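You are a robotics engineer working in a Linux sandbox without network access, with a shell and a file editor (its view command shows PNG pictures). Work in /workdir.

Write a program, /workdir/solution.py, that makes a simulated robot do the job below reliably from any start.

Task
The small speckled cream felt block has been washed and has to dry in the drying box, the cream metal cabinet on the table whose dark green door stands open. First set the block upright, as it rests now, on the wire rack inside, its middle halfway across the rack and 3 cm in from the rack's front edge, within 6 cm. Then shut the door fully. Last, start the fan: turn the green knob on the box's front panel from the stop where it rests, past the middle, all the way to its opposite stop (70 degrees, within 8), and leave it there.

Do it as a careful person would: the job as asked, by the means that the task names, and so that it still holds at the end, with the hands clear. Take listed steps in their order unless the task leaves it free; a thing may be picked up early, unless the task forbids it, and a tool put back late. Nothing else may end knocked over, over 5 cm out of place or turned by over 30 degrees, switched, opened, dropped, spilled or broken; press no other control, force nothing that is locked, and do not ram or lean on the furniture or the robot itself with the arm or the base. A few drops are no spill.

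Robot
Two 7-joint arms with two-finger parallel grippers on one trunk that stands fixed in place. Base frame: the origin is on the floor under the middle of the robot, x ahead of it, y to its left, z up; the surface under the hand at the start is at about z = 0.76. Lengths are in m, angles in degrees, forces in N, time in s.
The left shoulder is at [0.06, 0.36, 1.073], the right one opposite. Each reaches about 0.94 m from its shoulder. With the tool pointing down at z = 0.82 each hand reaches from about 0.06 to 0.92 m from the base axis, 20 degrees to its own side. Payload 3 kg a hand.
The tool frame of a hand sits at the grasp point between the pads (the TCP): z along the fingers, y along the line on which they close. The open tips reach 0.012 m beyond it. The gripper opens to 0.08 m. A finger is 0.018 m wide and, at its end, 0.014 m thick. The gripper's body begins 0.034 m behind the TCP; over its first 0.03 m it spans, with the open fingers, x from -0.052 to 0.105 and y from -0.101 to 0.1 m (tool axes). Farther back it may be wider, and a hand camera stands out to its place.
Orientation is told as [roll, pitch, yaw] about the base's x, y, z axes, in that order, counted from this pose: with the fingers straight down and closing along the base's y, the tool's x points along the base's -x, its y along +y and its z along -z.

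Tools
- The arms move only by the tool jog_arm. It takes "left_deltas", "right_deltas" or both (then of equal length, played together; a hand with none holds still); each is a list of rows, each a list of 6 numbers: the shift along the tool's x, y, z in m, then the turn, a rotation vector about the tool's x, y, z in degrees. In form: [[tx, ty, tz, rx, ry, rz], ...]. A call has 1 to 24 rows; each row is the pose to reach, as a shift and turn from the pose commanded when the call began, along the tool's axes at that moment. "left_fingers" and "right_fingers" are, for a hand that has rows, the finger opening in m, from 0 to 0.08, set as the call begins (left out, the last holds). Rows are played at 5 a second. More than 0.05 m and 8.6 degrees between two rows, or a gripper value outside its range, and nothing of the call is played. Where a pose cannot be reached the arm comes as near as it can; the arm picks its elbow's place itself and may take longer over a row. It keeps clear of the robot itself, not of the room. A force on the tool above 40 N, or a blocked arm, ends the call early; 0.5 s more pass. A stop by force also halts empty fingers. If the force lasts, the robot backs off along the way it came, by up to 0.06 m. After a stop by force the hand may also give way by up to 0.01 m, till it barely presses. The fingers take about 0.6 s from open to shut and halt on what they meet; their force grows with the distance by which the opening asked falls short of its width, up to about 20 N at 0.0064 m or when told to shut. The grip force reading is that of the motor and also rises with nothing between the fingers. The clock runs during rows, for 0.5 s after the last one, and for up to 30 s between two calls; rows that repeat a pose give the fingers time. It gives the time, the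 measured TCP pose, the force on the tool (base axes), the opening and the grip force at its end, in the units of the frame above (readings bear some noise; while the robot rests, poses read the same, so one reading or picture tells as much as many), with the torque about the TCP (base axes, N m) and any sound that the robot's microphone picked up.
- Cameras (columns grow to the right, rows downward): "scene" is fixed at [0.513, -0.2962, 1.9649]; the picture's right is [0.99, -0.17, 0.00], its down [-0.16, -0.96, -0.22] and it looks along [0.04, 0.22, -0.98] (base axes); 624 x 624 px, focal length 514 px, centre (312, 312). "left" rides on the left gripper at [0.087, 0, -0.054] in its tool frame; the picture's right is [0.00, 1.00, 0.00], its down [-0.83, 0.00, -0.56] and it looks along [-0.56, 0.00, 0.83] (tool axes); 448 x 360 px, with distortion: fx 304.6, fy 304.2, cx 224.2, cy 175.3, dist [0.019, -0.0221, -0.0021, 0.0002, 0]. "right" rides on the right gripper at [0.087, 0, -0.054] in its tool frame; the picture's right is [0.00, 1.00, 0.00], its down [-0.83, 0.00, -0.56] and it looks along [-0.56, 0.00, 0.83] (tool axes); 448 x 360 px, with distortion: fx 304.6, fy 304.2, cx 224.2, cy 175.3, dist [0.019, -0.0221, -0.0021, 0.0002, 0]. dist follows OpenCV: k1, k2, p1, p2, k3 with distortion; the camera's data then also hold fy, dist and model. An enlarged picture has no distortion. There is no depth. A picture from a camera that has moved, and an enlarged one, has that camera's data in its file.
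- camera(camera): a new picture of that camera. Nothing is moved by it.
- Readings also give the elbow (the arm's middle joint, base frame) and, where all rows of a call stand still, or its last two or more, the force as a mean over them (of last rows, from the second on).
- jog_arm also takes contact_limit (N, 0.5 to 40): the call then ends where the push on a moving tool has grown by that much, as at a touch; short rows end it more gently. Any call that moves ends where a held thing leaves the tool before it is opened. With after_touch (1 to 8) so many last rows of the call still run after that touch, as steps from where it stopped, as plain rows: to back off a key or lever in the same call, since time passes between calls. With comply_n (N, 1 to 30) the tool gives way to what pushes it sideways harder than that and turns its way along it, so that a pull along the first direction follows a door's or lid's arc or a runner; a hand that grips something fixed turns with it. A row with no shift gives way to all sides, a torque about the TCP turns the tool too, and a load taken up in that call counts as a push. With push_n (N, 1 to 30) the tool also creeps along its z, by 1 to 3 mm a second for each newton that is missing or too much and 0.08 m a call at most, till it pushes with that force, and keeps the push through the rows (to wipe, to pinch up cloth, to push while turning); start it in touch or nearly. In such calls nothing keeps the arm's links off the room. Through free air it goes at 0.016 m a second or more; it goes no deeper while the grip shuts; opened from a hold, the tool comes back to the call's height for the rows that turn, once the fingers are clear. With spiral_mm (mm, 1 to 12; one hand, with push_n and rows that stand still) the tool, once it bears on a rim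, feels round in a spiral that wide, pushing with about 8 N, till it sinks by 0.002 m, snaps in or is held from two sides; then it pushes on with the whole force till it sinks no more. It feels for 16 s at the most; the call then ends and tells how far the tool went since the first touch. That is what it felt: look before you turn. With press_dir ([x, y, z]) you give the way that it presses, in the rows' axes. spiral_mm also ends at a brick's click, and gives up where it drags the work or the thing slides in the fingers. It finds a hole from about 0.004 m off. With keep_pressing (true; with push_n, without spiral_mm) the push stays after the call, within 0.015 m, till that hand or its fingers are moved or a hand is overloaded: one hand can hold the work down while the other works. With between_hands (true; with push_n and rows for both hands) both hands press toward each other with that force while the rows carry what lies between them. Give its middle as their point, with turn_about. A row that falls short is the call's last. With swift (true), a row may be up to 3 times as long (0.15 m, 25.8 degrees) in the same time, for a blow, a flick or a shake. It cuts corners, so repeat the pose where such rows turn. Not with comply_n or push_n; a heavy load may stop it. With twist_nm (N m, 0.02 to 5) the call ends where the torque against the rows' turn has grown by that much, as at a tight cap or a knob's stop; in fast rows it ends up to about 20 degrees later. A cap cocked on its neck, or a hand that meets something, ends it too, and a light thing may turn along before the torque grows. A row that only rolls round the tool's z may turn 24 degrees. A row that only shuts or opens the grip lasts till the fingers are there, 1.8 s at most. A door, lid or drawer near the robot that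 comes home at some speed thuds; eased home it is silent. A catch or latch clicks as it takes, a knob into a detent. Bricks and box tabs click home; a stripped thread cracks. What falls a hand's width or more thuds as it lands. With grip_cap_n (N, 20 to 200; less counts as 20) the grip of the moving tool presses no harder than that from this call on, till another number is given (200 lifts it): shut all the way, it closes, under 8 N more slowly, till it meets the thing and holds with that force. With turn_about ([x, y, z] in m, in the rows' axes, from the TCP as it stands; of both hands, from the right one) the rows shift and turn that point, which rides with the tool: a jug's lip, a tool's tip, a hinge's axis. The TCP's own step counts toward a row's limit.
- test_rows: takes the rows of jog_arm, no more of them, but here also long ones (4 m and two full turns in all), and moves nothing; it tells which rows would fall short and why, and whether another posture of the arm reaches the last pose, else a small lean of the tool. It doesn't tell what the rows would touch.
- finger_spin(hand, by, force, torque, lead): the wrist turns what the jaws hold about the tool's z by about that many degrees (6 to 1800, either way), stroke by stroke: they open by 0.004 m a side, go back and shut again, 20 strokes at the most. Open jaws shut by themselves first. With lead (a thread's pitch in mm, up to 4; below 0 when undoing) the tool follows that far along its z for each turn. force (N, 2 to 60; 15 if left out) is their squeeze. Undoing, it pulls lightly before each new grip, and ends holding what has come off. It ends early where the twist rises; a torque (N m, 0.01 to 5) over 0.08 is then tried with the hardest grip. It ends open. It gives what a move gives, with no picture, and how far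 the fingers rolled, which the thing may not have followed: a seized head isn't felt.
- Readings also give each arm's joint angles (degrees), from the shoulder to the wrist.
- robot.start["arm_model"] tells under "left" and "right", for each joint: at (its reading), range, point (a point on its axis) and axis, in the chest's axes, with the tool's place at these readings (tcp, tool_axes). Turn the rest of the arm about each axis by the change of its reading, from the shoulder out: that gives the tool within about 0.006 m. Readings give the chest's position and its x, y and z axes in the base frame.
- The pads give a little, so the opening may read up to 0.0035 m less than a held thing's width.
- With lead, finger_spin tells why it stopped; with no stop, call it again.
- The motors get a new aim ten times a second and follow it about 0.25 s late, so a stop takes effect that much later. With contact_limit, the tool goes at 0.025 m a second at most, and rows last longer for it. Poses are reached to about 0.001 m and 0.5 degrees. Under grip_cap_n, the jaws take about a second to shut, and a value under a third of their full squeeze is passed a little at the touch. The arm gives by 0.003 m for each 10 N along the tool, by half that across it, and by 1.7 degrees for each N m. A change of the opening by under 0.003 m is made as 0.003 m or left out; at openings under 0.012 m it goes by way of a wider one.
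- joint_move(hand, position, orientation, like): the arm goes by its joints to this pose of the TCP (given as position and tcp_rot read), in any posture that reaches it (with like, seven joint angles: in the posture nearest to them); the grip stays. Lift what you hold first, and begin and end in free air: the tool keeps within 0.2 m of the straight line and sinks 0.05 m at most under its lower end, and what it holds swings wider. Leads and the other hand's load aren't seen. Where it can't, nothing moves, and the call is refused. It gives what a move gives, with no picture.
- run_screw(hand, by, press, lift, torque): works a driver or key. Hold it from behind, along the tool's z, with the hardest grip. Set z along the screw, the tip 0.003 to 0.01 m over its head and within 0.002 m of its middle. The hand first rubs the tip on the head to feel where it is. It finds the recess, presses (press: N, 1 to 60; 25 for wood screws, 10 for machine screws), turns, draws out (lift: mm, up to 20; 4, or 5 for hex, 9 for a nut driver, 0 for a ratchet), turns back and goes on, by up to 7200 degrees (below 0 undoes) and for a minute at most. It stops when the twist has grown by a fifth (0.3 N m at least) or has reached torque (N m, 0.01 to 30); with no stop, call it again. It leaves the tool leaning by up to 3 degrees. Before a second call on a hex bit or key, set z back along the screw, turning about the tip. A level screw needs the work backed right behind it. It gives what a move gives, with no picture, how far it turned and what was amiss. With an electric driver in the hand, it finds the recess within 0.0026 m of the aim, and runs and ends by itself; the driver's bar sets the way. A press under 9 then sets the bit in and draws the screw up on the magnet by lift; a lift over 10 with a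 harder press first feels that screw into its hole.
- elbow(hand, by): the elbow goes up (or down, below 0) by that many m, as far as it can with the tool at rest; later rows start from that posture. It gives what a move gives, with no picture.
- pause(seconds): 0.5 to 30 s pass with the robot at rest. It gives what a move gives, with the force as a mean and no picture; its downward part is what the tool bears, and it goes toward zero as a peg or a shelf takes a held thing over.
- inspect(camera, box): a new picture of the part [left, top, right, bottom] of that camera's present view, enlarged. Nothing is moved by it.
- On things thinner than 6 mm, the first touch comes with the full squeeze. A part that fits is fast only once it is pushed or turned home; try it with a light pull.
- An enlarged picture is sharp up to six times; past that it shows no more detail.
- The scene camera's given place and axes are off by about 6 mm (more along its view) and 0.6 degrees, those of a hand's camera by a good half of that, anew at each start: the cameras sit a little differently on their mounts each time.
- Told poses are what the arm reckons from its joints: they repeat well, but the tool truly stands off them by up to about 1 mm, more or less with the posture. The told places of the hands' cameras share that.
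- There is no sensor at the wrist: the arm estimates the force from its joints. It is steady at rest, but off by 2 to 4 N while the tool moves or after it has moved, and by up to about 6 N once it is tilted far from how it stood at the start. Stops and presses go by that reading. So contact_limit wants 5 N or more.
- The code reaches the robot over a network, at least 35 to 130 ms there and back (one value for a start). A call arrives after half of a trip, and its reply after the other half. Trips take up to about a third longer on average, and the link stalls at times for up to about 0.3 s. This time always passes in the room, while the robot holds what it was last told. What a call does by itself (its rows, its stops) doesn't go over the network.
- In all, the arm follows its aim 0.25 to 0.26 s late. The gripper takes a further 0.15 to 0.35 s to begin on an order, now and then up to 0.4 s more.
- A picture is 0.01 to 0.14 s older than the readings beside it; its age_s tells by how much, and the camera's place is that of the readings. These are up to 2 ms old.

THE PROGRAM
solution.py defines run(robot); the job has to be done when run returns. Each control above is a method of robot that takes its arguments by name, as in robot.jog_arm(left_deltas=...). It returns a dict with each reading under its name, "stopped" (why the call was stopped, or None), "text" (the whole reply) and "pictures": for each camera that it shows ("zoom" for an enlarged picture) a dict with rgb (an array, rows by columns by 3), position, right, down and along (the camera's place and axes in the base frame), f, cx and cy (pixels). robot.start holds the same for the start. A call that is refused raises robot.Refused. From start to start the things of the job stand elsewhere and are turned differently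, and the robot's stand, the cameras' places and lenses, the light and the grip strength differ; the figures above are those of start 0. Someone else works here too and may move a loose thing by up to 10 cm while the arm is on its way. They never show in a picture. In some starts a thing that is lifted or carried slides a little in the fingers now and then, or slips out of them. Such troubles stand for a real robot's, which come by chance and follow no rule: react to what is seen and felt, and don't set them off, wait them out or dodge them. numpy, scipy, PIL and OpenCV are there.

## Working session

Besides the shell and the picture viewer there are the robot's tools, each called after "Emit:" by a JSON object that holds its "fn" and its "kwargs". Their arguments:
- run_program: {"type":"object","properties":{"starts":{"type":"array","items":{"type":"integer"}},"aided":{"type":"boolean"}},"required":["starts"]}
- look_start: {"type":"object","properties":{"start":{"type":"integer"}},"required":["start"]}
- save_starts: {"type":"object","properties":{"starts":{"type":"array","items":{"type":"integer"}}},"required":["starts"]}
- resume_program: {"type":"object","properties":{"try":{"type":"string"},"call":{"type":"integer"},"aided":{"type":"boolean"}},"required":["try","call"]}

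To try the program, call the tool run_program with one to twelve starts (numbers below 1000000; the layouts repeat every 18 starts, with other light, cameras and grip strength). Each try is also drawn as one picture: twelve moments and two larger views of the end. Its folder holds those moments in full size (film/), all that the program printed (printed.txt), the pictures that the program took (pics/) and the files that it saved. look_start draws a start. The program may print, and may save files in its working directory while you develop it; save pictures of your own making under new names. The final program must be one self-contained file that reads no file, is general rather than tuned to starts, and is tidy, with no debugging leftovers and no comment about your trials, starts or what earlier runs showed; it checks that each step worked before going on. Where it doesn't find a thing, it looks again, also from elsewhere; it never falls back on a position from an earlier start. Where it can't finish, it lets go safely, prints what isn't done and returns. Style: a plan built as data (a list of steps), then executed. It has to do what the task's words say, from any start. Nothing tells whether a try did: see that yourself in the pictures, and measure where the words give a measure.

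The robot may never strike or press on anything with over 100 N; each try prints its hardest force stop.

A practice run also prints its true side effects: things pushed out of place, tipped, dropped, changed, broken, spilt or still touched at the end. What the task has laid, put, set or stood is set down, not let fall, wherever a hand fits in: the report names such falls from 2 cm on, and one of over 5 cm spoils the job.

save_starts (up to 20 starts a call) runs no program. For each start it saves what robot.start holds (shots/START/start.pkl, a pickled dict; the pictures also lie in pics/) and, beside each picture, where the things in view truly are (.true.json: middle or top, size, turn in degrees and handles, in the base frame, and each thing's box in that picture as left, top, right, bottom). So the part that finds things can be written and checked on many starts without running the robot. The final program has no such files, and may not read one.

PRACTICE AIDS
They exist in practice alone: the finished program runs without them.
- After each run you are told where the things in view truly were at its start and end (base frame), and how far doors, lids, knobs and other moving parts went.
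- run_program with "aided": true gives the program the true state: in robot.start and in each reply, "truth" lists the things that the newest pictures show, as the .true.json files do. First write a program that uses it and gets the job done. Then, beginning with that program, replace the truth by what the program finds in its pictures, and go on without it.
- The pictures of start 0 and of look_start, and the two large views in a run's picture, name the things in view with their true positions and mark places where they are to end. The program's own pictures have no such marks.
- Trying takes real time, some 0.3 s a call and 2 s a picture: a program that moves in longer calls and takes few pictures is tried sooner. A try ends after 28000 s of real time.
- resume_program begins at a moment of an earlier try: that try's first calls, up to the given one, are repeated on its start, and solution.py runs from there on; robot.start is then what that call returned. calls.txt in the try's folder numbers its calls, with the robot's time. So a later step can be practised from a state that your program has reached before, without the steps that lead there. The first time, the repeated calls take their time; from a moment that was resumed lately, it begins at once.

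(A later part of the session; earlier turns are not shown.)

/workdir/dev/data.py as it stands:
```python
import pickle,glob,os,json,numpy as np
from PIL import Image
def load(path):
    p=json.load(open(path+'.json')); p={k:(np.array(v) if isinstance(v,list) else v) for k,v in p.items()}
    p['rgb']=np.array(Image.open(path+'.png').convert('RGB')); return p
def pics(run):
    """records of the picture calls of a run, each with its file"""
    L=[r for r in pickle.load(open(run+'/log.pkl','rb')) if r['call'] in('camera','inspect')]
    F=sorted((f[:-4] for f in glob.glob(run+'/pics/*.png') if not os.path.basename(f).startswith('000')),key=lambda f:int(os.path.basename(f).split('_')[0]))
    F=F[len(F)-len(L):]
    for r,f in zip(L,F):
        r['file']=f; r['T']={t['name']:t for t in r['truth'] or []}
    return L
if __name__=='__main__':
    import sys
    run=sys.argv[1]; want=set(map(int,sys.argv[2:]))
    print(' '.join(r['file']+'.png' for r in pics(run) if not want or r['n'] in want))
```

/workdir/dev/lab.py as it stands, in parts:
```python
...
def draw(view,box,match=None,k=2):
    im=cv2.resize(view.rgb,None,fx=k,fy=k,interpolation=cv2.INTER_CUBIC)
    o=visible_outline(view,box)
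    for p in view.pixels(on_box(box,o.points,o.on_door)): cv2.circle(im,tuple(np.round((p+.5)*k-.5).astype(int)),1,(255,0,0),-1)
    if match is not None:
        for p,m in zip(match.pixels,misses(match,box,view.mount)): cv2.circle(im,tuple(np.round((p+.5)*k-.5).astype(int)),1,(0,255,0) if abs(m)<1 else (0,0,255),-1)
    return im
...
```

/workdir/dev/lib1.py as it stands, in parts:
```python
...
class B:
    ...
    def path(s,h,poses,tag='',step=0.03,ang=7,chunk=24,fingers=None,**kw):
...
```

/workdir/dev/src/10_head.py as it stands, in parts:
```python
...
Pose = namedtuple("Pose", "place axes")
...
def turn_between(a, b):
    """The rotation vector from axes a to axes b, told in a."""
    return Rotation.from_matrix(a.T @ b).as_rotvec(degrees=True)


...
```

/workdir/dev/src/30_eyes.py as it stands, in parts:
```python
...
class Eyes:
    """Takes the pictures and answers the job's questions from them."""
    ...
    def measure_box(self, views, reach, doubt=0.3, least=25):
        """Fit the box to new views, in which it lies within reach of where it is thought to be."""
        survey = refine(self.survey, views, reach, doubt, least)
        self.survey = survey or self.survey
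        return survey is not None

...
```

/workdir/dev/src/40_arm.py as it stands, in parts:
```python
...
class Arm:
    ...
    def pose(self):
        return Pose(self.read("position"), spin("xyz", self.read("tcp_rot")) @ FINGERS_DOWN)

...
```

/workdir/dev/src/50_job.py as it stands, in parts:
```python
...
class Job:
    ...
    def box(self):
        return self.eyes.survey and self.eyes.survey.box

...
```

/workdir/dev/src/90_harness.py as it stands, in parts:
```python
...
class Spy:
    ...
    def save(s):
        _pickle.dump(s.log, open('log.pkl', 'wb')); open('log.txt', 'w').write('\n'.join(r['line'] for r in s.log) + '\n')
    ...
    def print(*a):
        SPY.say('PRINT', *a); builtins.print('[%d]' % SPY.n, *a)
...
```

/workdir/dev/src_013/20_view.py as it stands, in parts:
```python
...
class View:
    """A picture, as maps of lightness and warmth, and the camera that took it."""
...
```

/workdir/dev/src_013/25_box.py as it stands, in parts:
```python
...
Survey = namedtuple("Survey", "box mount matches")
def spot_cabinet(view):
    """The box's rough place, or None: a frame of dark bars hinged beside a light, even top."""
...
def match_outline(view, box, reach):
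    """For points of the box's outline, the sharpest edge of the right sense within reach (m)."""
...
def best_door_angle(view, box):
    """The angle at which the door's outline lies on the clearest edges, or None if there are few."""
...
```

```bash
cd /workdir && for r in 020_start125 020_start540014; do echo == $r; cut -c1-330 runs/$r/calls.txt | grep -n -E "joint_move|efus" | head -30; done; echo; cut -c1-200 runs/020_start180013/calls.txt | tail -75; ls runs/020_start180013/pics | tail -40
```

```text
== 020_start125
2:2 3.6 s joint_move
4:4 5.6 s joint_move
6:6 7.4 s joint_move
10:10 10.6 s joint_move
34:34 47.0 s joint_move
45:45 50.4 s joint_move
46:46 53.1 s joint_move
65:65 83.3 s joint_move
66:66 87.4 s joint_move
68:68 92.0 s joint_move
78:78 112.2 s joint_move
80:80 115.1 s joint_move
81:81 119.4 s joint_move
82:82 120.6 s joint_move
83:83 121.7 s joint_move
84:84 122.8 s joint_move
85:85 124.0 s joint_move
86:86 125.2 s joint_move
== 020_start540014
3:3 4.5 s joint_move
5:5 6.3 s joint_move
7:7 8.1 s joint_move
11:11 11.8 s joint_move
36:36 49.1 s joint_move
46:46 52.6 s joint_move
47:47 55.3 s joint_move
64:64 80.3 s joint_move
65:65 84.4 s joint_move
67:67 89.0 s joint_move
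77:77 108.3 s joint_move
79:79 111.3 s joint_move
80:80 115.7 s joint_move
81:81 117.7 s joint_move
82:82 119.3 s joint_move
83:83 120.5 s joint_move

33 39.1 s pause
34 40.4 s jog_arm
35 41.6 s jog_arm
36 41.7 s camera
37 44.2 s jog_arm
38 48.5 s joint_move
39 51.0 s joint_move
40 51.8 s jog_arm
41 52.8 s jog_arm
42 53.0 s camera
43 54.0 s jog_arm
44 56.8 s jog_arm
45 58.6 s jog_arm
46 60.6 s jog_arm
47 60.8 s camera
48 65.7 s jog_arm
49 67.2 s jog_arm
50 68.4 s pause
51 69.7 s jog_arm
52 70.5 s jog_arm
53 71.8 s jog_arm
54 71.9 s camera
55 74.8 s jog_arm
56 77.3 s joint_move
57 81.3 s joint_move
58 81.4 s camera
59 86.0 s joint_move
60 87.7 s jog_arm
61 90.1 s jog_arm
62 95.5 s jog_arm
63 97.2 s jog_arm
64 99.9 s jog_arm
65 101.6 s jog_arm
66 102.8 s jog_arm
67 103.8 s jog_arm
68 106.5 s joint_move
69 106.6 s camera
70 109.6 s joint_move
71 109.7 s camera
72 112.1 s joint_move
73 112.2 s camera
74 114.8 s joint_move
75 116.3 s jog_arm
76 118.8 s jog_arm
77 121.0 s jog_arm
78 123.6 s jog_arm
79 125.2 s jog_arm
80 127.0 s jog_arm
81 128.1 s jog_arm
82 130.1 s joint_move
83 130.2 s camera
84 132.7 s joint_move
85 136.4 s joint_move
86 137.6 s joint_move
87 138.8 s joint_move
88 140.1 s joint_move
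89 141.2 s joint_move
90 142.3 s joint_move
91 142.4 s camera
92 143.9 s jog_arm
93 144.0 s camera
94 145.8 s jog_arm
95 147.2 s jog_arm
96 149.2 s jog_arm
97 154.1 s jog_arm
98 155.7 s jog_arm
99 157.5 s jog_arm
100 158.9 s jog_arm
101 160.1 s jog_arm
102 164.2 s jog_arm
103 165.5 s jog_arm
104 166.3 s jog_arm
105 167.8 s jog_arm
106 167.9 s camera
107 169.6 s jog_arm
009_right.json
009_right.png
010_scene.json
010_scene.png
011_zoom.json
011_zoom.png
012_zoom.json
012_zoom.png
013_zoom.json
013_zoom.png
016_right.json
016_right.png
018_zoom.json
018_zoom.png
020_right.json
020_right.png
043_right.json
043_right.png
050_right.json
050_right.png
057_right.json
057_right.png
066_right.json
066_right.png
071_right.json
071_right.png
085_right.json
085_right.png
088_right.json
088_right.png
090_right.json
090_right.png
102_right.json
102_right.png
112_right.json
112_right.png
114_right.json
114_right.png
130_right.json
130_right.png
```

```bash
cd /workdir && python3 -c "
from PIL import Image
ims=[Image.open('runs/020_start180013/pics/%s_right.png'%n) for n in ('085','088','090','102')]
W=Image.new('RGB',(448*2*2//1,360*2*2//1))
for i,im in enumerate(ims):
    W.paste(im.resize((896,720),Image.LANCZOS),((i%2)*896,(i//2)*720))
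W.save('/tmp/door.png')
"; sed -n 40,50p runs/020_start125/calls.txt; head -3 runs/020_start125/calls.txt; cat dev/lab.py | head -80; cat dev/build.sh
```

```text
40 48.3 s inspect
41 48.5 s inspect
42 48.7 s inspect
43 48.8 s camera
44 49.1 s inspect
45 50.4 s joint_move
46 53.1 s joint_move
47 53.9 s jog_arm
48 55.2 s jog_arm
49 55.3 s camera
50 56.6 s jog_arm
1 0.8 s jog_arm
2 3.6 s joint_move
3 3.8 s camera
import sys,glob,pickle,time; sys.path.insert(0,'/workdir/dev')
from data import pics, load
from PIL import Image
import os
src=''.join(open('/workdir/dev/src/'+f).read() for f in ('10_head.py','20_view.py','25_box.py','27_block.py','30_eyes.py') if os.path.exists('/workdir/dev/src/'+f))
exec(compile(src,'src','exec'))
RUNS=sorted(glob.glob('/workdir/runs/009_start*')+glob.glob('/workdir/runs/010_start*'),key=lambda s:int(s.split('start')[1]))
def view_of(r):
    p=load(r['file']); cam=r['kw']['camera']; tool=None
    if cam!='scene':
        pos,rot,op=r['pose'][cam]; tool=Pose(np.array(pos),spin('xyz',rot)@FINGERS_DOWN)
    v=View(p,tool); v.rgb=p['rgb']; v.cam=cam; return v
def true_box(r,last=None):
    d=r['T'].get('drying box door')
    return Box(d['pivot'][0],d['pivot'][1],0.,d['now']) if d else last
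def draw(view,box,match=None,k=2):
    im=cv2.resize(view.rgb,None,fx=k,fy=k,interpolation=cv2.INTER_CUBIC)
    o=visible_outline(view,box)
    for p in view.pixels(on_box(box,o.points,o.on_door)): cv2.circle(im,tuple(np.round((p+.5)*k-.5).astype(int)),1,(255,0,0),-1)
    if match is not None:
        for p,m in zip(match.pixels,misses(match,box,view.mount)): cv2.circle(im,tuple(np.round((p+.5)*k-.5).astype(int)),1,(0,255,0) if abs(m)<1 else (0,0,255),-1)
    return im
def box_views(run):
    P=pics(run)
    return dict(first=[r for r in P if r['tag'].startswith('view_from') and 'find_box' in r['tag']],
        door=[r for r in P if r['tag'].startswith('view_from') and 'shut_door' in r['tag']][:1],
        shut=[r for r in P if r['tag'].startswith('shut_door')][:1], face=[r for r in P if r['tag'].startswith('face_knob')][:1],
        knob=[r for r in P if r['tag'].startswith('read_knob')], scene=P[:1])
class FakeArm:
    def __init__(s,v,op): s.side=v.cam; s.pose=v.tool; s.held_width=op
def eyes_for(run):
    e=Eyes(None); B=box_views(run); e.survey=Survey(true_box(B['scene'][0]),np.zeros(6),[]); assert e.measure_box([view_of(r) for r in B['first']],0.012,doubt=10); return e
#!/bin/bash
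cd /workdir/dev/src
case $1 in
truth) cat 10_head.py 30_eyes_truth.py 40_arm.py 50_job.py 60_plan.py 90_harness.py;;
dev) cat 10_head.py 20_view.py 25_box.py 27_block.py 30_eyes.py 40_arm.py 50_job.py 60_plan.py 90_harness.py $2;;
final) cat 10_head.py 20_view.py 25_box.py 27_block.py 30_eyes.py 40_arm.py 50_job.py 60_plan.py;;
esac > /workdir/solution.py
cd /workdir; python3 -c "import solution"
```

View /tmp/door.png

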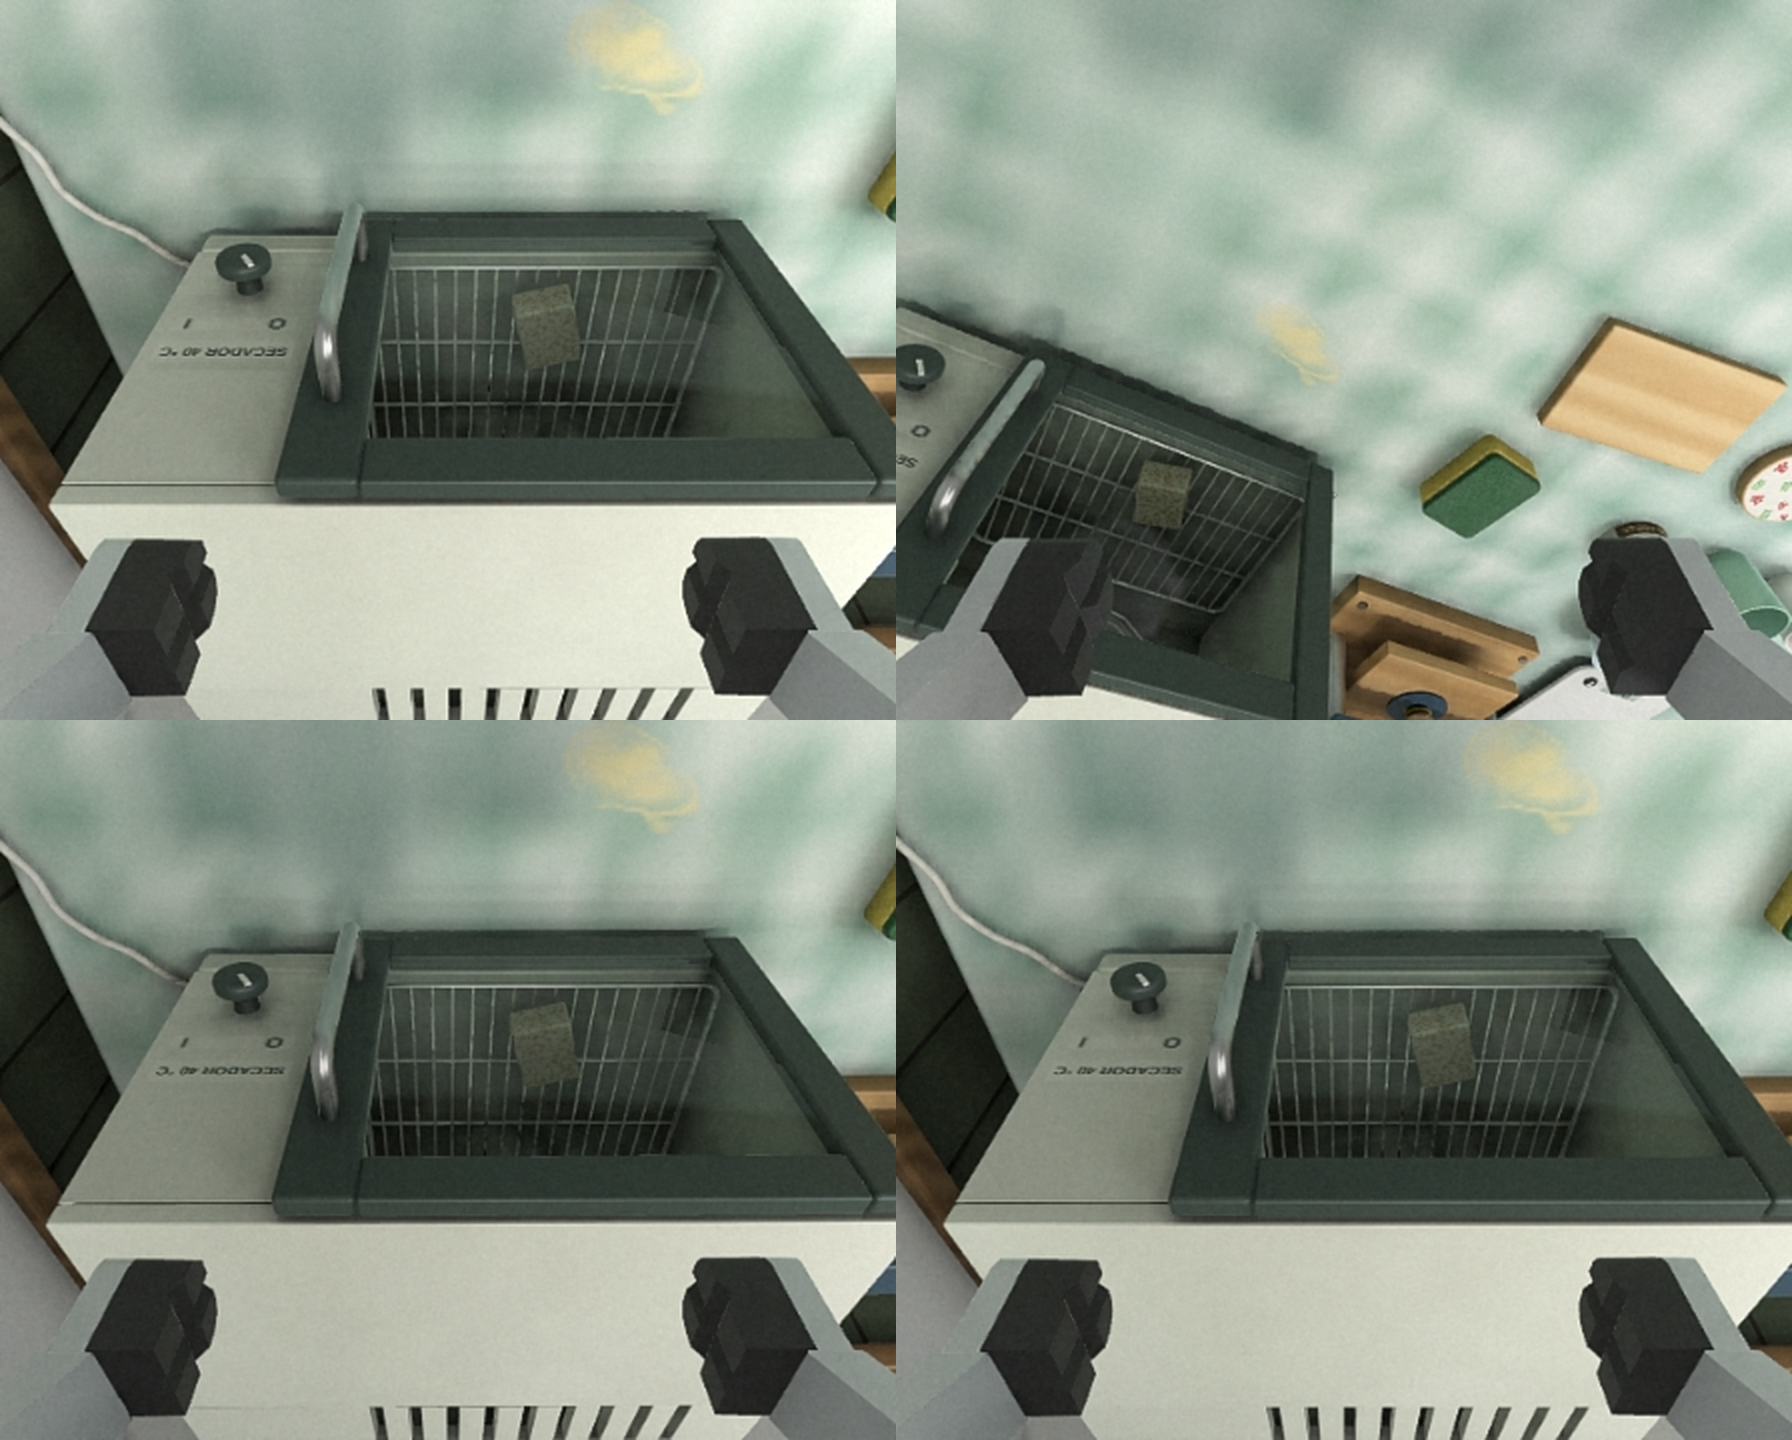

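```bash
cd /workdir && for n in 085 090 102; do python3 -c "
import json;d=json.load(open('runs/020_start180013/pics/${n}_right.json'));print({k:d[k] for k in d if k not in('dist','model')})"; done; ls runs/020_start180013/pics | head -20; cat dev/data.py; cat dev/src/90_harness.py
```

```text
{'position': [0.5951, -0.5831, 1.1537], 'right': [-0.0047, 1.0, 0.001], 'down': [0.7638, 0.0029, 0.6454], 'along': [0.6454, 0.0038, -0.7639], 'f': 304.6, 'cx': 224.2, 'cy': 175.3, 'fy': 304.2, 'age_s': 0.038}
{'position': [0.5951, -0.5822, 1.1544], 'right': [-0.0037, 1.0, 0.0042], 'down': [0.7629, 0.0001, 0.6465], 'along': [0.6466, 0.0056, -0.7629], 'f': 304.6, 'cx': 224.2, 'cy': 175.3, 'fy': 304.2, 'age_s': 0.047}
{'position': [0.5948, -0.5817, 1.1537], 'right': [-0.0038, 1.0, -0.0009], 'down': [0.7622, 0.0035, 0.6473], 'along': [0.6472, 0.0018, -0.7623], 'f': 304.6, 'cx': 224.2, 'cy': 175.3, 'fy': 304.2, 'age_s': 0.039}
000_left.json
000_left.png
000_right.json
000_right.png
000_scene.json
000_scene.png
005_scene.json
005_scene.png
007_right.json
007_right.png
009_right.json
009_right.png
010_scene.json
010_scene.png
011_zoom.json
011_zoom.png
012_zoom.json
012_zoom.png
013_zoom.json
013_zoom.png
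import pickle,glob,os,json,numpy as np
from PIL import Image
def load(path):
    p=json.load(open(path+'.json')); p={k:(np.array(v) if isinstance(v,list) else v) for k,v in p.items()}
    p['rgb']=np.array(Image.open(path+'.png').convert('RGB')); return p
def pics(run):
    """records of the picture calls of a run, each with its file"""
    L=[r for r in pickle.load(open(run+'/log.pkl','rb')) if r['call'] in('camera','inspect')]
    F=sorted((f[:-4] for f in glob.glob(run+'/pics/*.png') if not os.path.basename(f).startswith('000')),key=lambda f:int(os.path.basename(f).split('_')[0]))
    F=F[len(F)-len(L):]
    for r,f in zip(L,F):
        r['file']=f; r['T']={t['name']:t for t in r['truth'] or []}
    return L
if __name__=='__main__':
    import sys
    run=sys.argv[1]; want=set(map(int,sys.argv[2:]))
    print(' '.join(r['file']+'.png' for r in pics(run) if not want or r['n'] in want))


# ======================= development harness =======================
import pickle as _pickle, sys as _sys, time as _time
class Spy:
    def __init__(s, robot):
        s.r = robot; s.start = robot.start; s.Refused = robot.Refused; s.T = {}; s.fresh = {}; s.log = []; s.n = 0; s.last = dict(robot.start)
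        s.up(robot.start)
    def up(s, o):
        if o.get('truth') is not None and o.get('pictures'):
            s.fresh = {t['name']: t for t in o['truth']}; s.T.update(s.fresh)
    def __getattr__(s, name):
        def call(**kw):
            f = _sys._getframe(1); tags = []
            while f is not None:
                if isinstance(f.f_locals.get('self'), Job): tags.append('%s:%d' % (f.f_code.co_name, f.f_lineno))
                f = f.f_back
            tag = '<'.join(tags[:2])
            s.n += 1
            o = getattr(s.r, name)(**kw); s.up(o)
            rec = dict(n=s.n, tag=tag, call=name, kw={k: v for k, v in kw.items() if 'deltas' not in k}, truth=o.get('truth'))
            if name in ('jog_arm', 'joint_move'):
                s.last = o
                h = kw.get('hand') or ('left' if 'left_deltas' in kw else 'right')
                extra = [l[:70] for l in o['text'].split('\n') if not l.startswith(('left_', 'right_', 'chest', 'time', 'right joints', 'left joints'))]
                rec.update(hand=h, q=o[h + '_joint angles'], line='%3d %-34s %s t=%.0f %s %s %s F%s op %.4f %s' % (s.n, tag, name[:3], o['time_s'], h[0], np.round(o[h + '_position'], 3), np.round(o[h + '_joint angles']).astype(int), o[h + '_force'], o[h + '_opening'], extra or ''))
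            elif name == 'pause':
                s.last = o; rec.update(line='%3d pause op %s %s' % (s.n, o['left_opening'], o['right_opening']))
            else:
                rec.update(line='%3d %-34s %s %s' % (s.n, tag, name, kw), pose={h: (s.last[h + '_position'], s.last[h + '_tcp_rot'], s.last[h + '_opening']) for h in ('left', 'right')})
            s.log.append(rec); s.save()
            return o
        return call
    def say(s, *a):
        s.log.append(dict(n=s.n, call='say', line='      ' + ' '.join(str(x) for x in a)))
    def save(s):
        _pickle.dump(s.log, open('log.pkl', 'wb')); open('log.txt', 'w').write('\n'.join(r['line'] for r in s.log) + '\n')
def _watch(name, tell):
    inner = getattr(Eyes, name)
    def outer(self, *a, **k):
        r = inner(self, *a, **k); self.robot.say('EYES', name, tell(self, r, self.robot.T)); return r
    setattr(Eyes, name, outer)
def _blk(e, r, T):
    b = e.robot.fresh.get('felt block')
    if r is None: return 'None (truth %s)' % (b and (b['centre'], b['tilt']),)
    return '%s yaw %.0f %s local %s' % (r.centre.round(3), r.yaw, '' if r.upright else r.size, e.survey.box.local(r.centre).round(3)) + ('' if b is None else ' ERR %s %.0f tilt %s' % ((1000 * (r.centre - b['centre'])).round(), wrap(r.yaw - b['yaw'], 180), b['tilt']))
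def _box(e, r, T):
    if not e.survey: return str(r)
    d = T.get('drying box door'); n = [int((np.abs(misses(m, e.survey.box, e.survey.mount)) < 1.5).sum()) for m, _ in e.survey.matches[-1:]]
    return '%s %s n%s mount %s' % (r, np.round(e.survey.box, 3).tolist(), n, (e.survey.mount * ([1000] * 3 + [1] * 3)).round(1).tolist()) + ('' if d is None else ' ERR %s' % (np.subtract(e.survey.box, (*d['pivot'][:2], 0, d['now'])) * (1000, 1000, 1, 1)).round(1).tolist())
_watch('find_block', _blk); _watch('spot_box', _box); _watch('measure_box', _box)
_watch('held_block_foot', lambda e, r, T: '%.3f truth %s' % (r, T.get('felt block', {}).get('foot_top_z')))
_watch('knob_angle', lambda e, r, T: '%.1f truth %s' % (r, T.get('drying box knob', {}).get('now')))
_watch('door_angle', lambda e, r, T: '%.1f truth %s' % (r, T.get('drying box door', {}).get('now')))
_sf = same_face
def same_face(a, b):
    SPY.say('EYES face %.2f' % max(cv2.matchTemplate(a, np.rot90(b[8:-8, 8:-8], q).copy(), cv2.TM_CCOEFF_NORMED).max() for q in (0, 2))); return _sf(a, b)
_run = run
def run(robot):
    global SPY, print
    SPY = Spy(robot); t = _time.process_time()
    import builtins
    def print(*a):
        SPY.say('PRINT', *a); builtins.print('[%d]' % SPY.n, *a)
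    try: _run(SPY)
    finally:
        SPY.save(); builtins.print('calls', SPY.n, 'sim time', SPY.last['time_s'], 'cpu %.0f' % (_time.process_time() - t))
```

```bash
cd /workdir && cat > dev/replay.py <<'EOF'
import sys; sys.path.insert(0,'/workdir/dev')
from lab import *
import json
CAM=np.array([[0,1,0],[-0.83,0,-0.56],[-0.56,0,0.83]],float); CAM/=np.linalg.norm(CAM,axis=1,keepdims=True)
def vw(f):
    p=load(f); tool=None
    if f.endswith('right') or f.endswith('left'):
        A=np.array([p['right'],p['down'],p['along']]).T@CAM
        tool=Pose(p['position']-A@np.array([0.087,0,-0.054]),A)
    v=View(p,tool); v.rgb=p['rgb']; v.file=f; return v
def files(run): return sorted(f[:-4] for f in glob.glob(run+'/pics/*.png'))
def survey_of(run):
    F=[f for f in files(run) if not os.path.basename(f).startswith('000')]
    R=[f for f in F if f.endswith('right')]
    S=[f for f in F if f.endswith('scene') and f<R[0]][-1]
    e=Eyes(None); e.survey=Survey(spot_cabinet(vw(S)),np.zeros(6),[])
    assert e.measure_box([vw(R[0]),vw(R[1])],0.03,doubt=10,least=150)
    return e,R
def top_views(e,R):
    goal=e.survey.box.pose((-0.11,-0.20,0.35),0,6)
    return [v for v in map(vw,R) if np.linalg.norm(v.tool.place-goal.place)<0.07 and np.linalg.norm(turn_between(v.tool.axes,goal.axes))<3]
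def evid(view,box,angle):
    m=match_outline(view,box._replace(door=angle),0); return np.minimum(m.strengths[m.on_door],0.3).sum()
if __name__=='__main__':
    for run in sys.argv[1:]:
        e,R=survey_of(run)
        for v in top_views(e,R):
            v.mount=e.survey.mount
            print(os.path.basename(run),os.path.basename(v.file),'best',best_door_angle(v,e.survey.box),' '.join('%.0f'%evid(v,e.survey.box,a) for a in np.arange(0,9,0.5)),flush=True)
EOF
python3 dev/replay.py runs/019_start* runs/020_start* 2>&1 | tail -40
```

```text
019_start108 083_right best 0.0 20 18 17 17 16 16 16 16 15 15 15 14 14 13 13 12 12 11
019_start109 082_right best 0.0 21 19 18 18 18 18 18 18 18 17 17 16 16 15 15 14 14 13
019_start110 080_right best 0.0 22 20 19 19 18 18 18 18 17 16 16 15 15 14 14 13 13 12
019_start111 082_right best 0.0 24 22 21 21 20 20 20 19 18 17 17 16 15 15 14 14 14 13
019_start112 105_right best 0.0 19 19 19 18 18 18 18 16 16 15 15 14 14 13 13 12 12 12
019_start113 090_right best 0.0 19 18 19 19 19 19 19 18 17 17 16 16 15 14 14 13 13 12
019_start114 081_right best 0.0 20 19 20 19 19 19 18 18 17 17 16 16 15 14 14 14 13 13
019_start115 099_right best 0.0 19 18 18 17 17 17 17 16 16 15 15 14 13 13 13 12 12 12
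019_start116 106_right best 0.5 20 21 19 19 19 18 18 18 18 17 17 16 16 15 15 14 14 14
019_start117 080_right best 0.0 22 20 19 19 19 19 19 19 18 18 17 17 16 15 15 14 14 14
019_start118 101_right best 0.0 21 19 20 19 19 19 19 18 17 17 16 16 15 14 14 13 13 12
019_start119 080_right best 0.0 21 19 19 19 19 19 19 18 17 17 16 16 15 15 14 13 13 13
020_start120 083_right best 0.0 20 19 19 18 18 18 18 18 17 17 16 15 15 14 13 13 12 12
020_start121 100_right best 0.0 18 17 17 17 17 17 16 16 16 16 16 15 15 14 14 13 13 13
020_start122 119_right best 0.25 22 21 19 19 18 17 18 18 17 17 16 16 15 15 14 14 13 13
020_start123 118_right best 0.0 23 21 20 18 17 17 18 18 17 16 16 15 15 15 14 14 13 13
020_start124 083_right best 0.0 20 19 18 18 17 17 17 16 16 15 15 14 13 13 12 12 12 11
020_start125 094_right best 0.0 22 20 19 18 18 18 18 18 17 17 16 15 15 14 14 14 13 13
020_start180013 085_right best 3.0 19 19 19 19 19 19 19 19 18 18 17 17 16 15 15 15 14 14
020_start180013 090_right best 3.0 20 20 20 19 19 20 20 19 18 17 17 16 16 15 15 14 14 13
020_start180013 102_right best 0.0 20 20 20 19 19 20 20 19 18 18 17 17 16 15 15 14 14 13
020_start18012 082_right best 0.0 20 19 19 18 18 18 18 17 17 16 16 15 15 14 14 13 13 13
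020_start3617 080_right best 0.0 21 19 20 19 18 18 18 18 17 17 16 15 14 14 13 13 12 12
020_start540014 094_right best 0.25 21 22 19 19 19 18 18 18 17 16 15 15 14 14 14 13 13 13
020_start72015 183_right best 0.0 21 19 19 18 18 18 18 17 16 16 16 15 15 14 14 14 13 13
020_start900016 105_right best 0.0 18 17 17 17 17 17 17 16 15 15 14 14 13 13 13 13 12 12
```

```bash
cd /workdir && cat > /tmp/d1.py <<'EOF'
import sys; sys.path.insert(0,'/workdir/dev')
from replay import *
e,R=survey_of('runs/020_start180013')
v=top_views(e,R)[0]; v.mount=e.survey.mount
ims=[]
for a in (0,3):
    b=e.survey.box._replace(door=a)
    m=match_outline(v,b,0)
    ims.append(draw(v,b,m,k=3)[250:850])
Image.fromarray(np.vstack(ims)).save('/tmp/d1.png')
EOF
python3 /tmp/d1.py; cat dev/x_door.py; grep -l "door_angle" runs/*/log.txt | tail -30 | xargs grep "door_angle" | grep -v "truth 0.0" | awk '$4<45' | tail
```

```text
def _run(robot):
    job = Job(robot); job.find_box(); arm = job.right; angle = 88
    for stop in (60, 30, 12, 7, 5, 4):
        job.travel(arm, job.pusher(angle, 0.03)); arm.move(job.pusher(angle, 0.03, 0.27), fingers=0.0); arm.touch(job.pusher(angle, 0.03), step=0.02)
        arm.move(*[job.pusher(a) for a in np.arange(angle, stop, -2.)], job.pusher(stop), step=0.006)
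        arm.move(shifted(arm.pose, 0.03 * np.cross(UP, arm.pose.axes[:, 1]))); arm.move(job.pusher(stop, 0.05, 0.28), fingers=OPEN)
        job.eyes.door_angle(job.view_from(TOP_VIEW)); angle = job.eyes.door_angle(job.view_from(DOOR_VIEW))
    job.shut_door(); job.shut_door()
runs/013_start31/log.txt:      EYES door_angle 0.0 truth -0.0
runs/013_start41/log.txt:      EYES door_angle 0.0 truth -0.0
runs/013_start51/log.txt:      EYES door_angle 0.0 truth -0.0
runs/013_start52/log.txt:      EYES door_angle 0.0 truth -0.0
runs/013_start54/log.txt:      EYES door_angle 0.0 truth -0.0
runs/013_start57/log.txt:      EYES door_angle 0.2 truth -0.0
runs/013_start62/log.txt:      EYES door_angle 0.5 truth -0.0
```

View /tmp/d1.png

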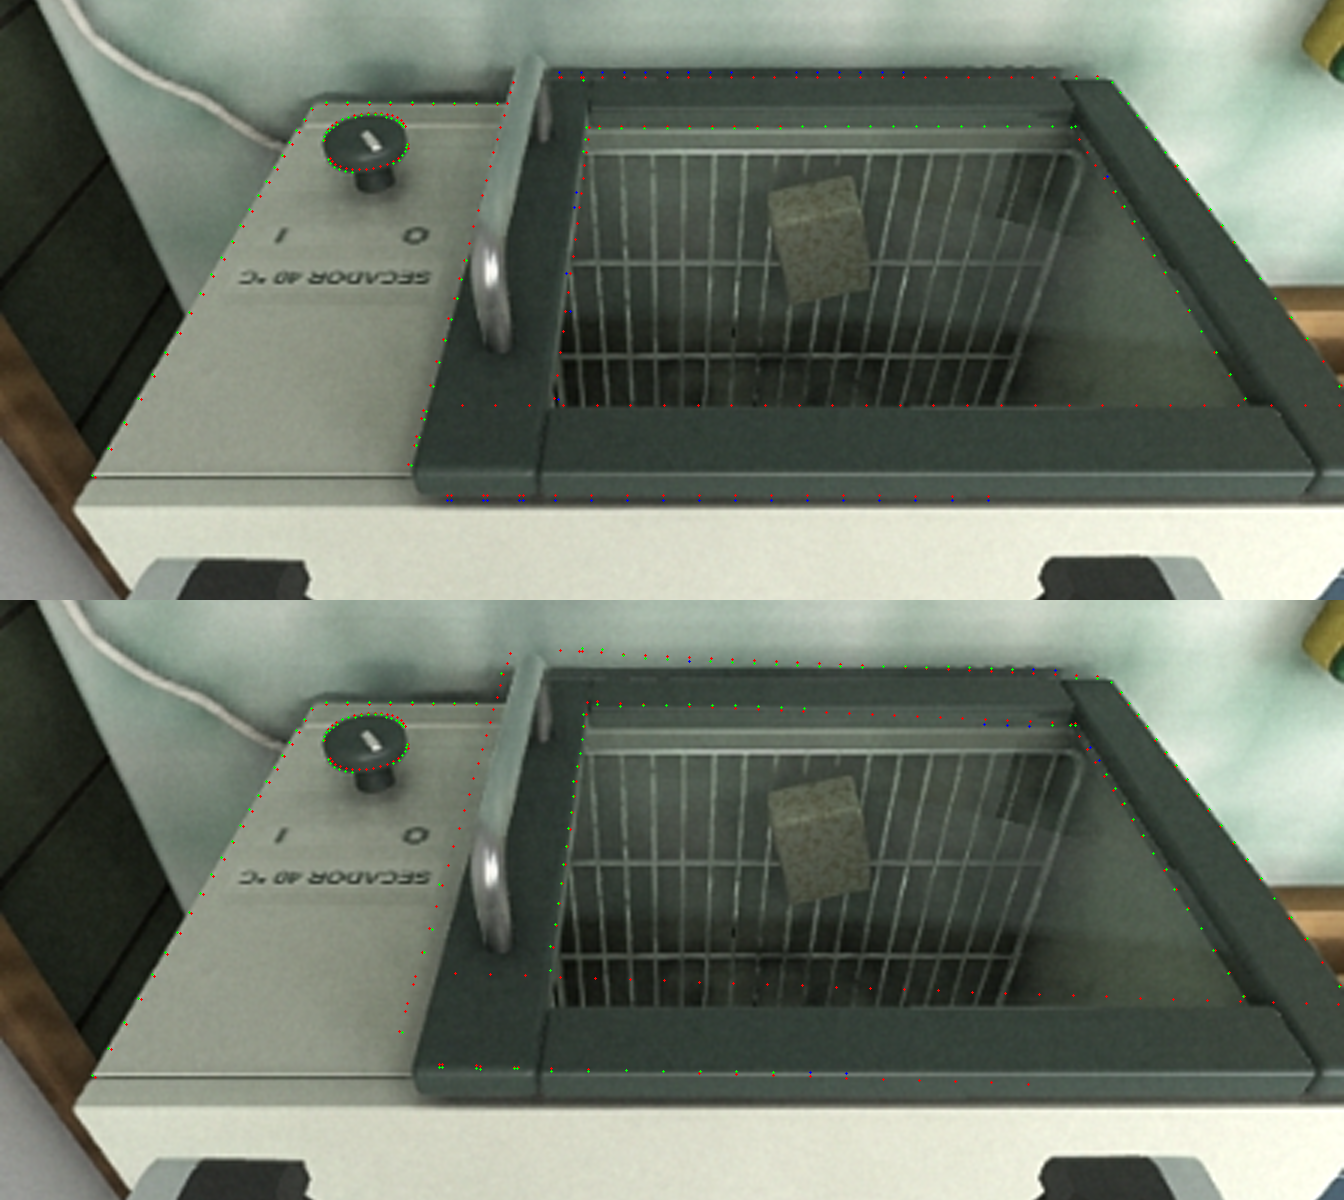

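```bash
cd /workdir && grep "door_angle" runs/*/log.txt | awk '{t=$NF+0; if (t>0.6 && t<50) print}' | head -40; cat dev/src/25_box.py | tail -14; ls runs | sed 's/_start.*//' | uniq -c | tr '\n' ' '
```

```text
    return survey._replace(matches=survey.matches + [(match, survey.box.door) for match in matches])


def best_door_angle(view, box):
    """The angle at which the door's outline lies on the clearest edges, or None if there are few."""
    def evidence(angle):
        match = match_outline(view, box._replace(door=angle), 0)
        return np.minimum(match.strengths[match.on_door], 0.3).sum()

    rough = max(np.arange(0, 112, 1.5), key=evidence)
    angle = max(np.maximum(0, rough + np.arange(-1, 1.1, 0.25)), key=evidence)
    return angle if evidence(angle) > 14 else None


      1 002       1 003       1 004       1 005       1 006       1 007       4 008       6 009       8 010       2 011       2 012       8 013       4 014       3 015       4 016       4 017       3 018      12 019      12 020 
```

```bash
cd /workdir && for r in runs/011_* runs/012_*; do echo == $r; cat $r/printed.txt | head -8; ls $r | tr '\n' ' '; tail -12 $r/solution.py | cut -c1-150 | head -3; grep -c . $r/calls.txt; done; grep -l "for stop in" runs/*/solution.py
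```

```text
== runs/011_start13
[28] Could not bring the block to the box: the block has slipped out of the fingers.
[62] Could not set the block on the rack: the block has slid in the fingers.
[94] Could not shut the door: the door is not shut.
[108] Could not shut the door: the door is not shut.
[115] Could not shut the door: the right hand has met something.
[119] Not done: shut the door; face the knob; turn the knob to its far stop; take the hand clear.
calls 119 sim time 175.1 cpu 9
calls.txt film film.png log.pkl log.txt pics printed.txt solution.py _watch('held_block_foot', lambda e, r, T: '%.3f truth %s' % (r, T.get('felt block', {}).get('foot_top_z')))
_watch('knob_angle', lambda e, r, T: '%.1f truth %s' % (r, T.get('drying box knob', {}).get('now')))
_run = run
119
== runs/011_start4
[47] Could not bring the block to the box: the block has slipped out of the fingers.
[82] Could not set the block on the rack: the right hand has fallen short.
[123] The block is on the rack, the door is shut and the knob is at its far stop.
calls 123 sim time 180.8 cpu 9
calls.txt film film.png log.pkl log.txt pics printed.txt solution.py _watch('held_block_foot', lambda e, r, T: '%.3f truth %s' % (r, T.get('felt block', {}).get('foot_top_z')))
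_watch('knob_angle', lambda e, r, T: '%.1f truth %s' % (r, T.get('drying box knob', {}).get('now')))
_run = run
123
== runs/012_start26
calls 45 sim time 81.9 cpu 6
Traceback (most recent call last):
  File "solution.py", line 1198, in run
    try: _run(SPY)
calls.txt film film.png log.pkl log.txt pics printed.txt solution.py     finally:
        SPY.save(); builtins.print('calls', SPY.n, 'sim time', SPY.last['time_s'], 'cpu %.0f' % (_time.process_time() - t))

45
== runs/012_start37
calls 99 sim time 165.8 cpu 13
calls.txt film film.png log.pkl log.txt pics printed.txt solution.py     finally:
        SPY.save(); builtins.print('calls', SPY.n, 'sim time', SPY.last['time_s'], 'cpu %.0f' % (_time.process_time() - t))

99
runs/012_start26/solution.py
runs/012_start37/solution.py
```

```bash
cd /workdir && grep -h "door_angle" runs/012_*/log.txt; cat > /tmp/d2.py <<'EOF'
import sys; sys.path.insert(0,'/workdir/dev')
from replay import *
for run in sorted(glob.glob('runs/012_*')+glob.glob('runs/011_*')):
    for r in pics(run):
        if r['kw']['camera']=='right' and 'drying box door' in r['T'] and r['T']['drying box door']['now']<70: print(run,r['file'][-9:],r['tag'],r['T']['drying box door']['now'])
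EOF
python3 /tmp/d2.py
```

```text
runs/011_start13 114_right view_from:763<shut_door:1027 -0.0
runs/011_start13 117_right view_from:763<shut_door:1012 -0.0
runs/011_start13 131_right view_from:763<shut_door:1027 -0.0
runs/011_start13 133_right view_from:763<shut_door:1012 -0.0
runs/011_start4 122_right view_from:763<shut_door:1027 -0.0
runs/011_start4 129_right face_knob:1058 -0.0
runs/011_start4 131_right read_knob:1063<turn_knob:1067 -0.0
runs/011_start4 147_right read_knob:1063<turn_knob:1082 -0.0
runs/012_start26 019_right view_from:762 58.8
runs/012_start26 022_right view_from:762 58.8
runs/012_start26 035_right view_from:762 28.6
runs/012_start26 037_right view_from:762 28.6
runs/012_start26 048_right view_from:762 10.4
runs/012_start26 051_right view_from:762 10.4
runs/012_start37 020_right view_from:762 58.8
runs/012_start37 023_right view_from:762 58.8
runs/012_start37 036_right view_from:762 28.9
runs/012_start37 038_right view_from:762 28.9
runs/012_start37 050_right view_from:762 10.8
runs/012_start37 052_right view_from:762 10.8
runs/012_start37 064_right view_from:762 5.9
runs/012_start37 066_right view_from:762 5.9
runs/012_start37 078_right view_from:762 4.0
runs/012_start37 080_right view_from:762 4.0
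runs/012_start37 091_right view_from:762 -0.0
runs/012_start37 093_right view_from:762 -0.0
runs/012_start37 096_right view_from:762<shut_door:1011 -0.0
runs/012_start37 108_right view_from:762<shut_door:1025 -0.0
runs/012_start37 110_right view_from:762<shut_door:1011 -0.0
runs/012_start37 122_right view_from:762<shut_door:1025 -0.0
```

```bash
cd /workdir && cat > /tmp/d3.py <<'EOF'
import sys; sys.path.insert(0,'/workdir/dev')
from replay import *
from multiprocessing import Pool
def collect(run):
    try: e,R=survey_of(run)
    except Exception as x: return []
    truth={}
    if os.path.exists(run+'/log.pkl'):
        for r in pics(run):
            d=r['T'].get('drying box door')
            if d: truth[r['file']]=d['now']
    out=[]; box=e.survey.box; shut=False
    for f in R[2:]:
        v=vw(f); v.mount=e.survey.mount
        for name,w in (('top',((-0.11,-0.20,0.35),0,6)),('door',((-0.28,-0.15,0.36),30,0))):
            g=box.pose(*w)
            if np.linalg.norm(v.tool.place-g.place)<0.07 and np.linalg.norm(turn_between(v.tool.axes,g.axes))<3:
                shut=shut or name=='top'
                t=truth.get(f, None if truth else (0.0 if shut else box.door))
                if t is not None: out.append(dict(file=f,name=name,t=t,box=tuple(box),mount=e.survey.mount))
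    return out
runs=sorted(sum((glob.glob('runs/%s_*'%k) for k in ('011','012','013','019','020')),[]))
with Pool(os.cpu_count()) as p: D=sum(p.map(collect,runs),[])
pickle.dump(D,open('dev/doors.pkl','wb')); print(len(D), os.cpu_count())
EOF
python3 /tmp/d3.py
```

```text
82 2
```

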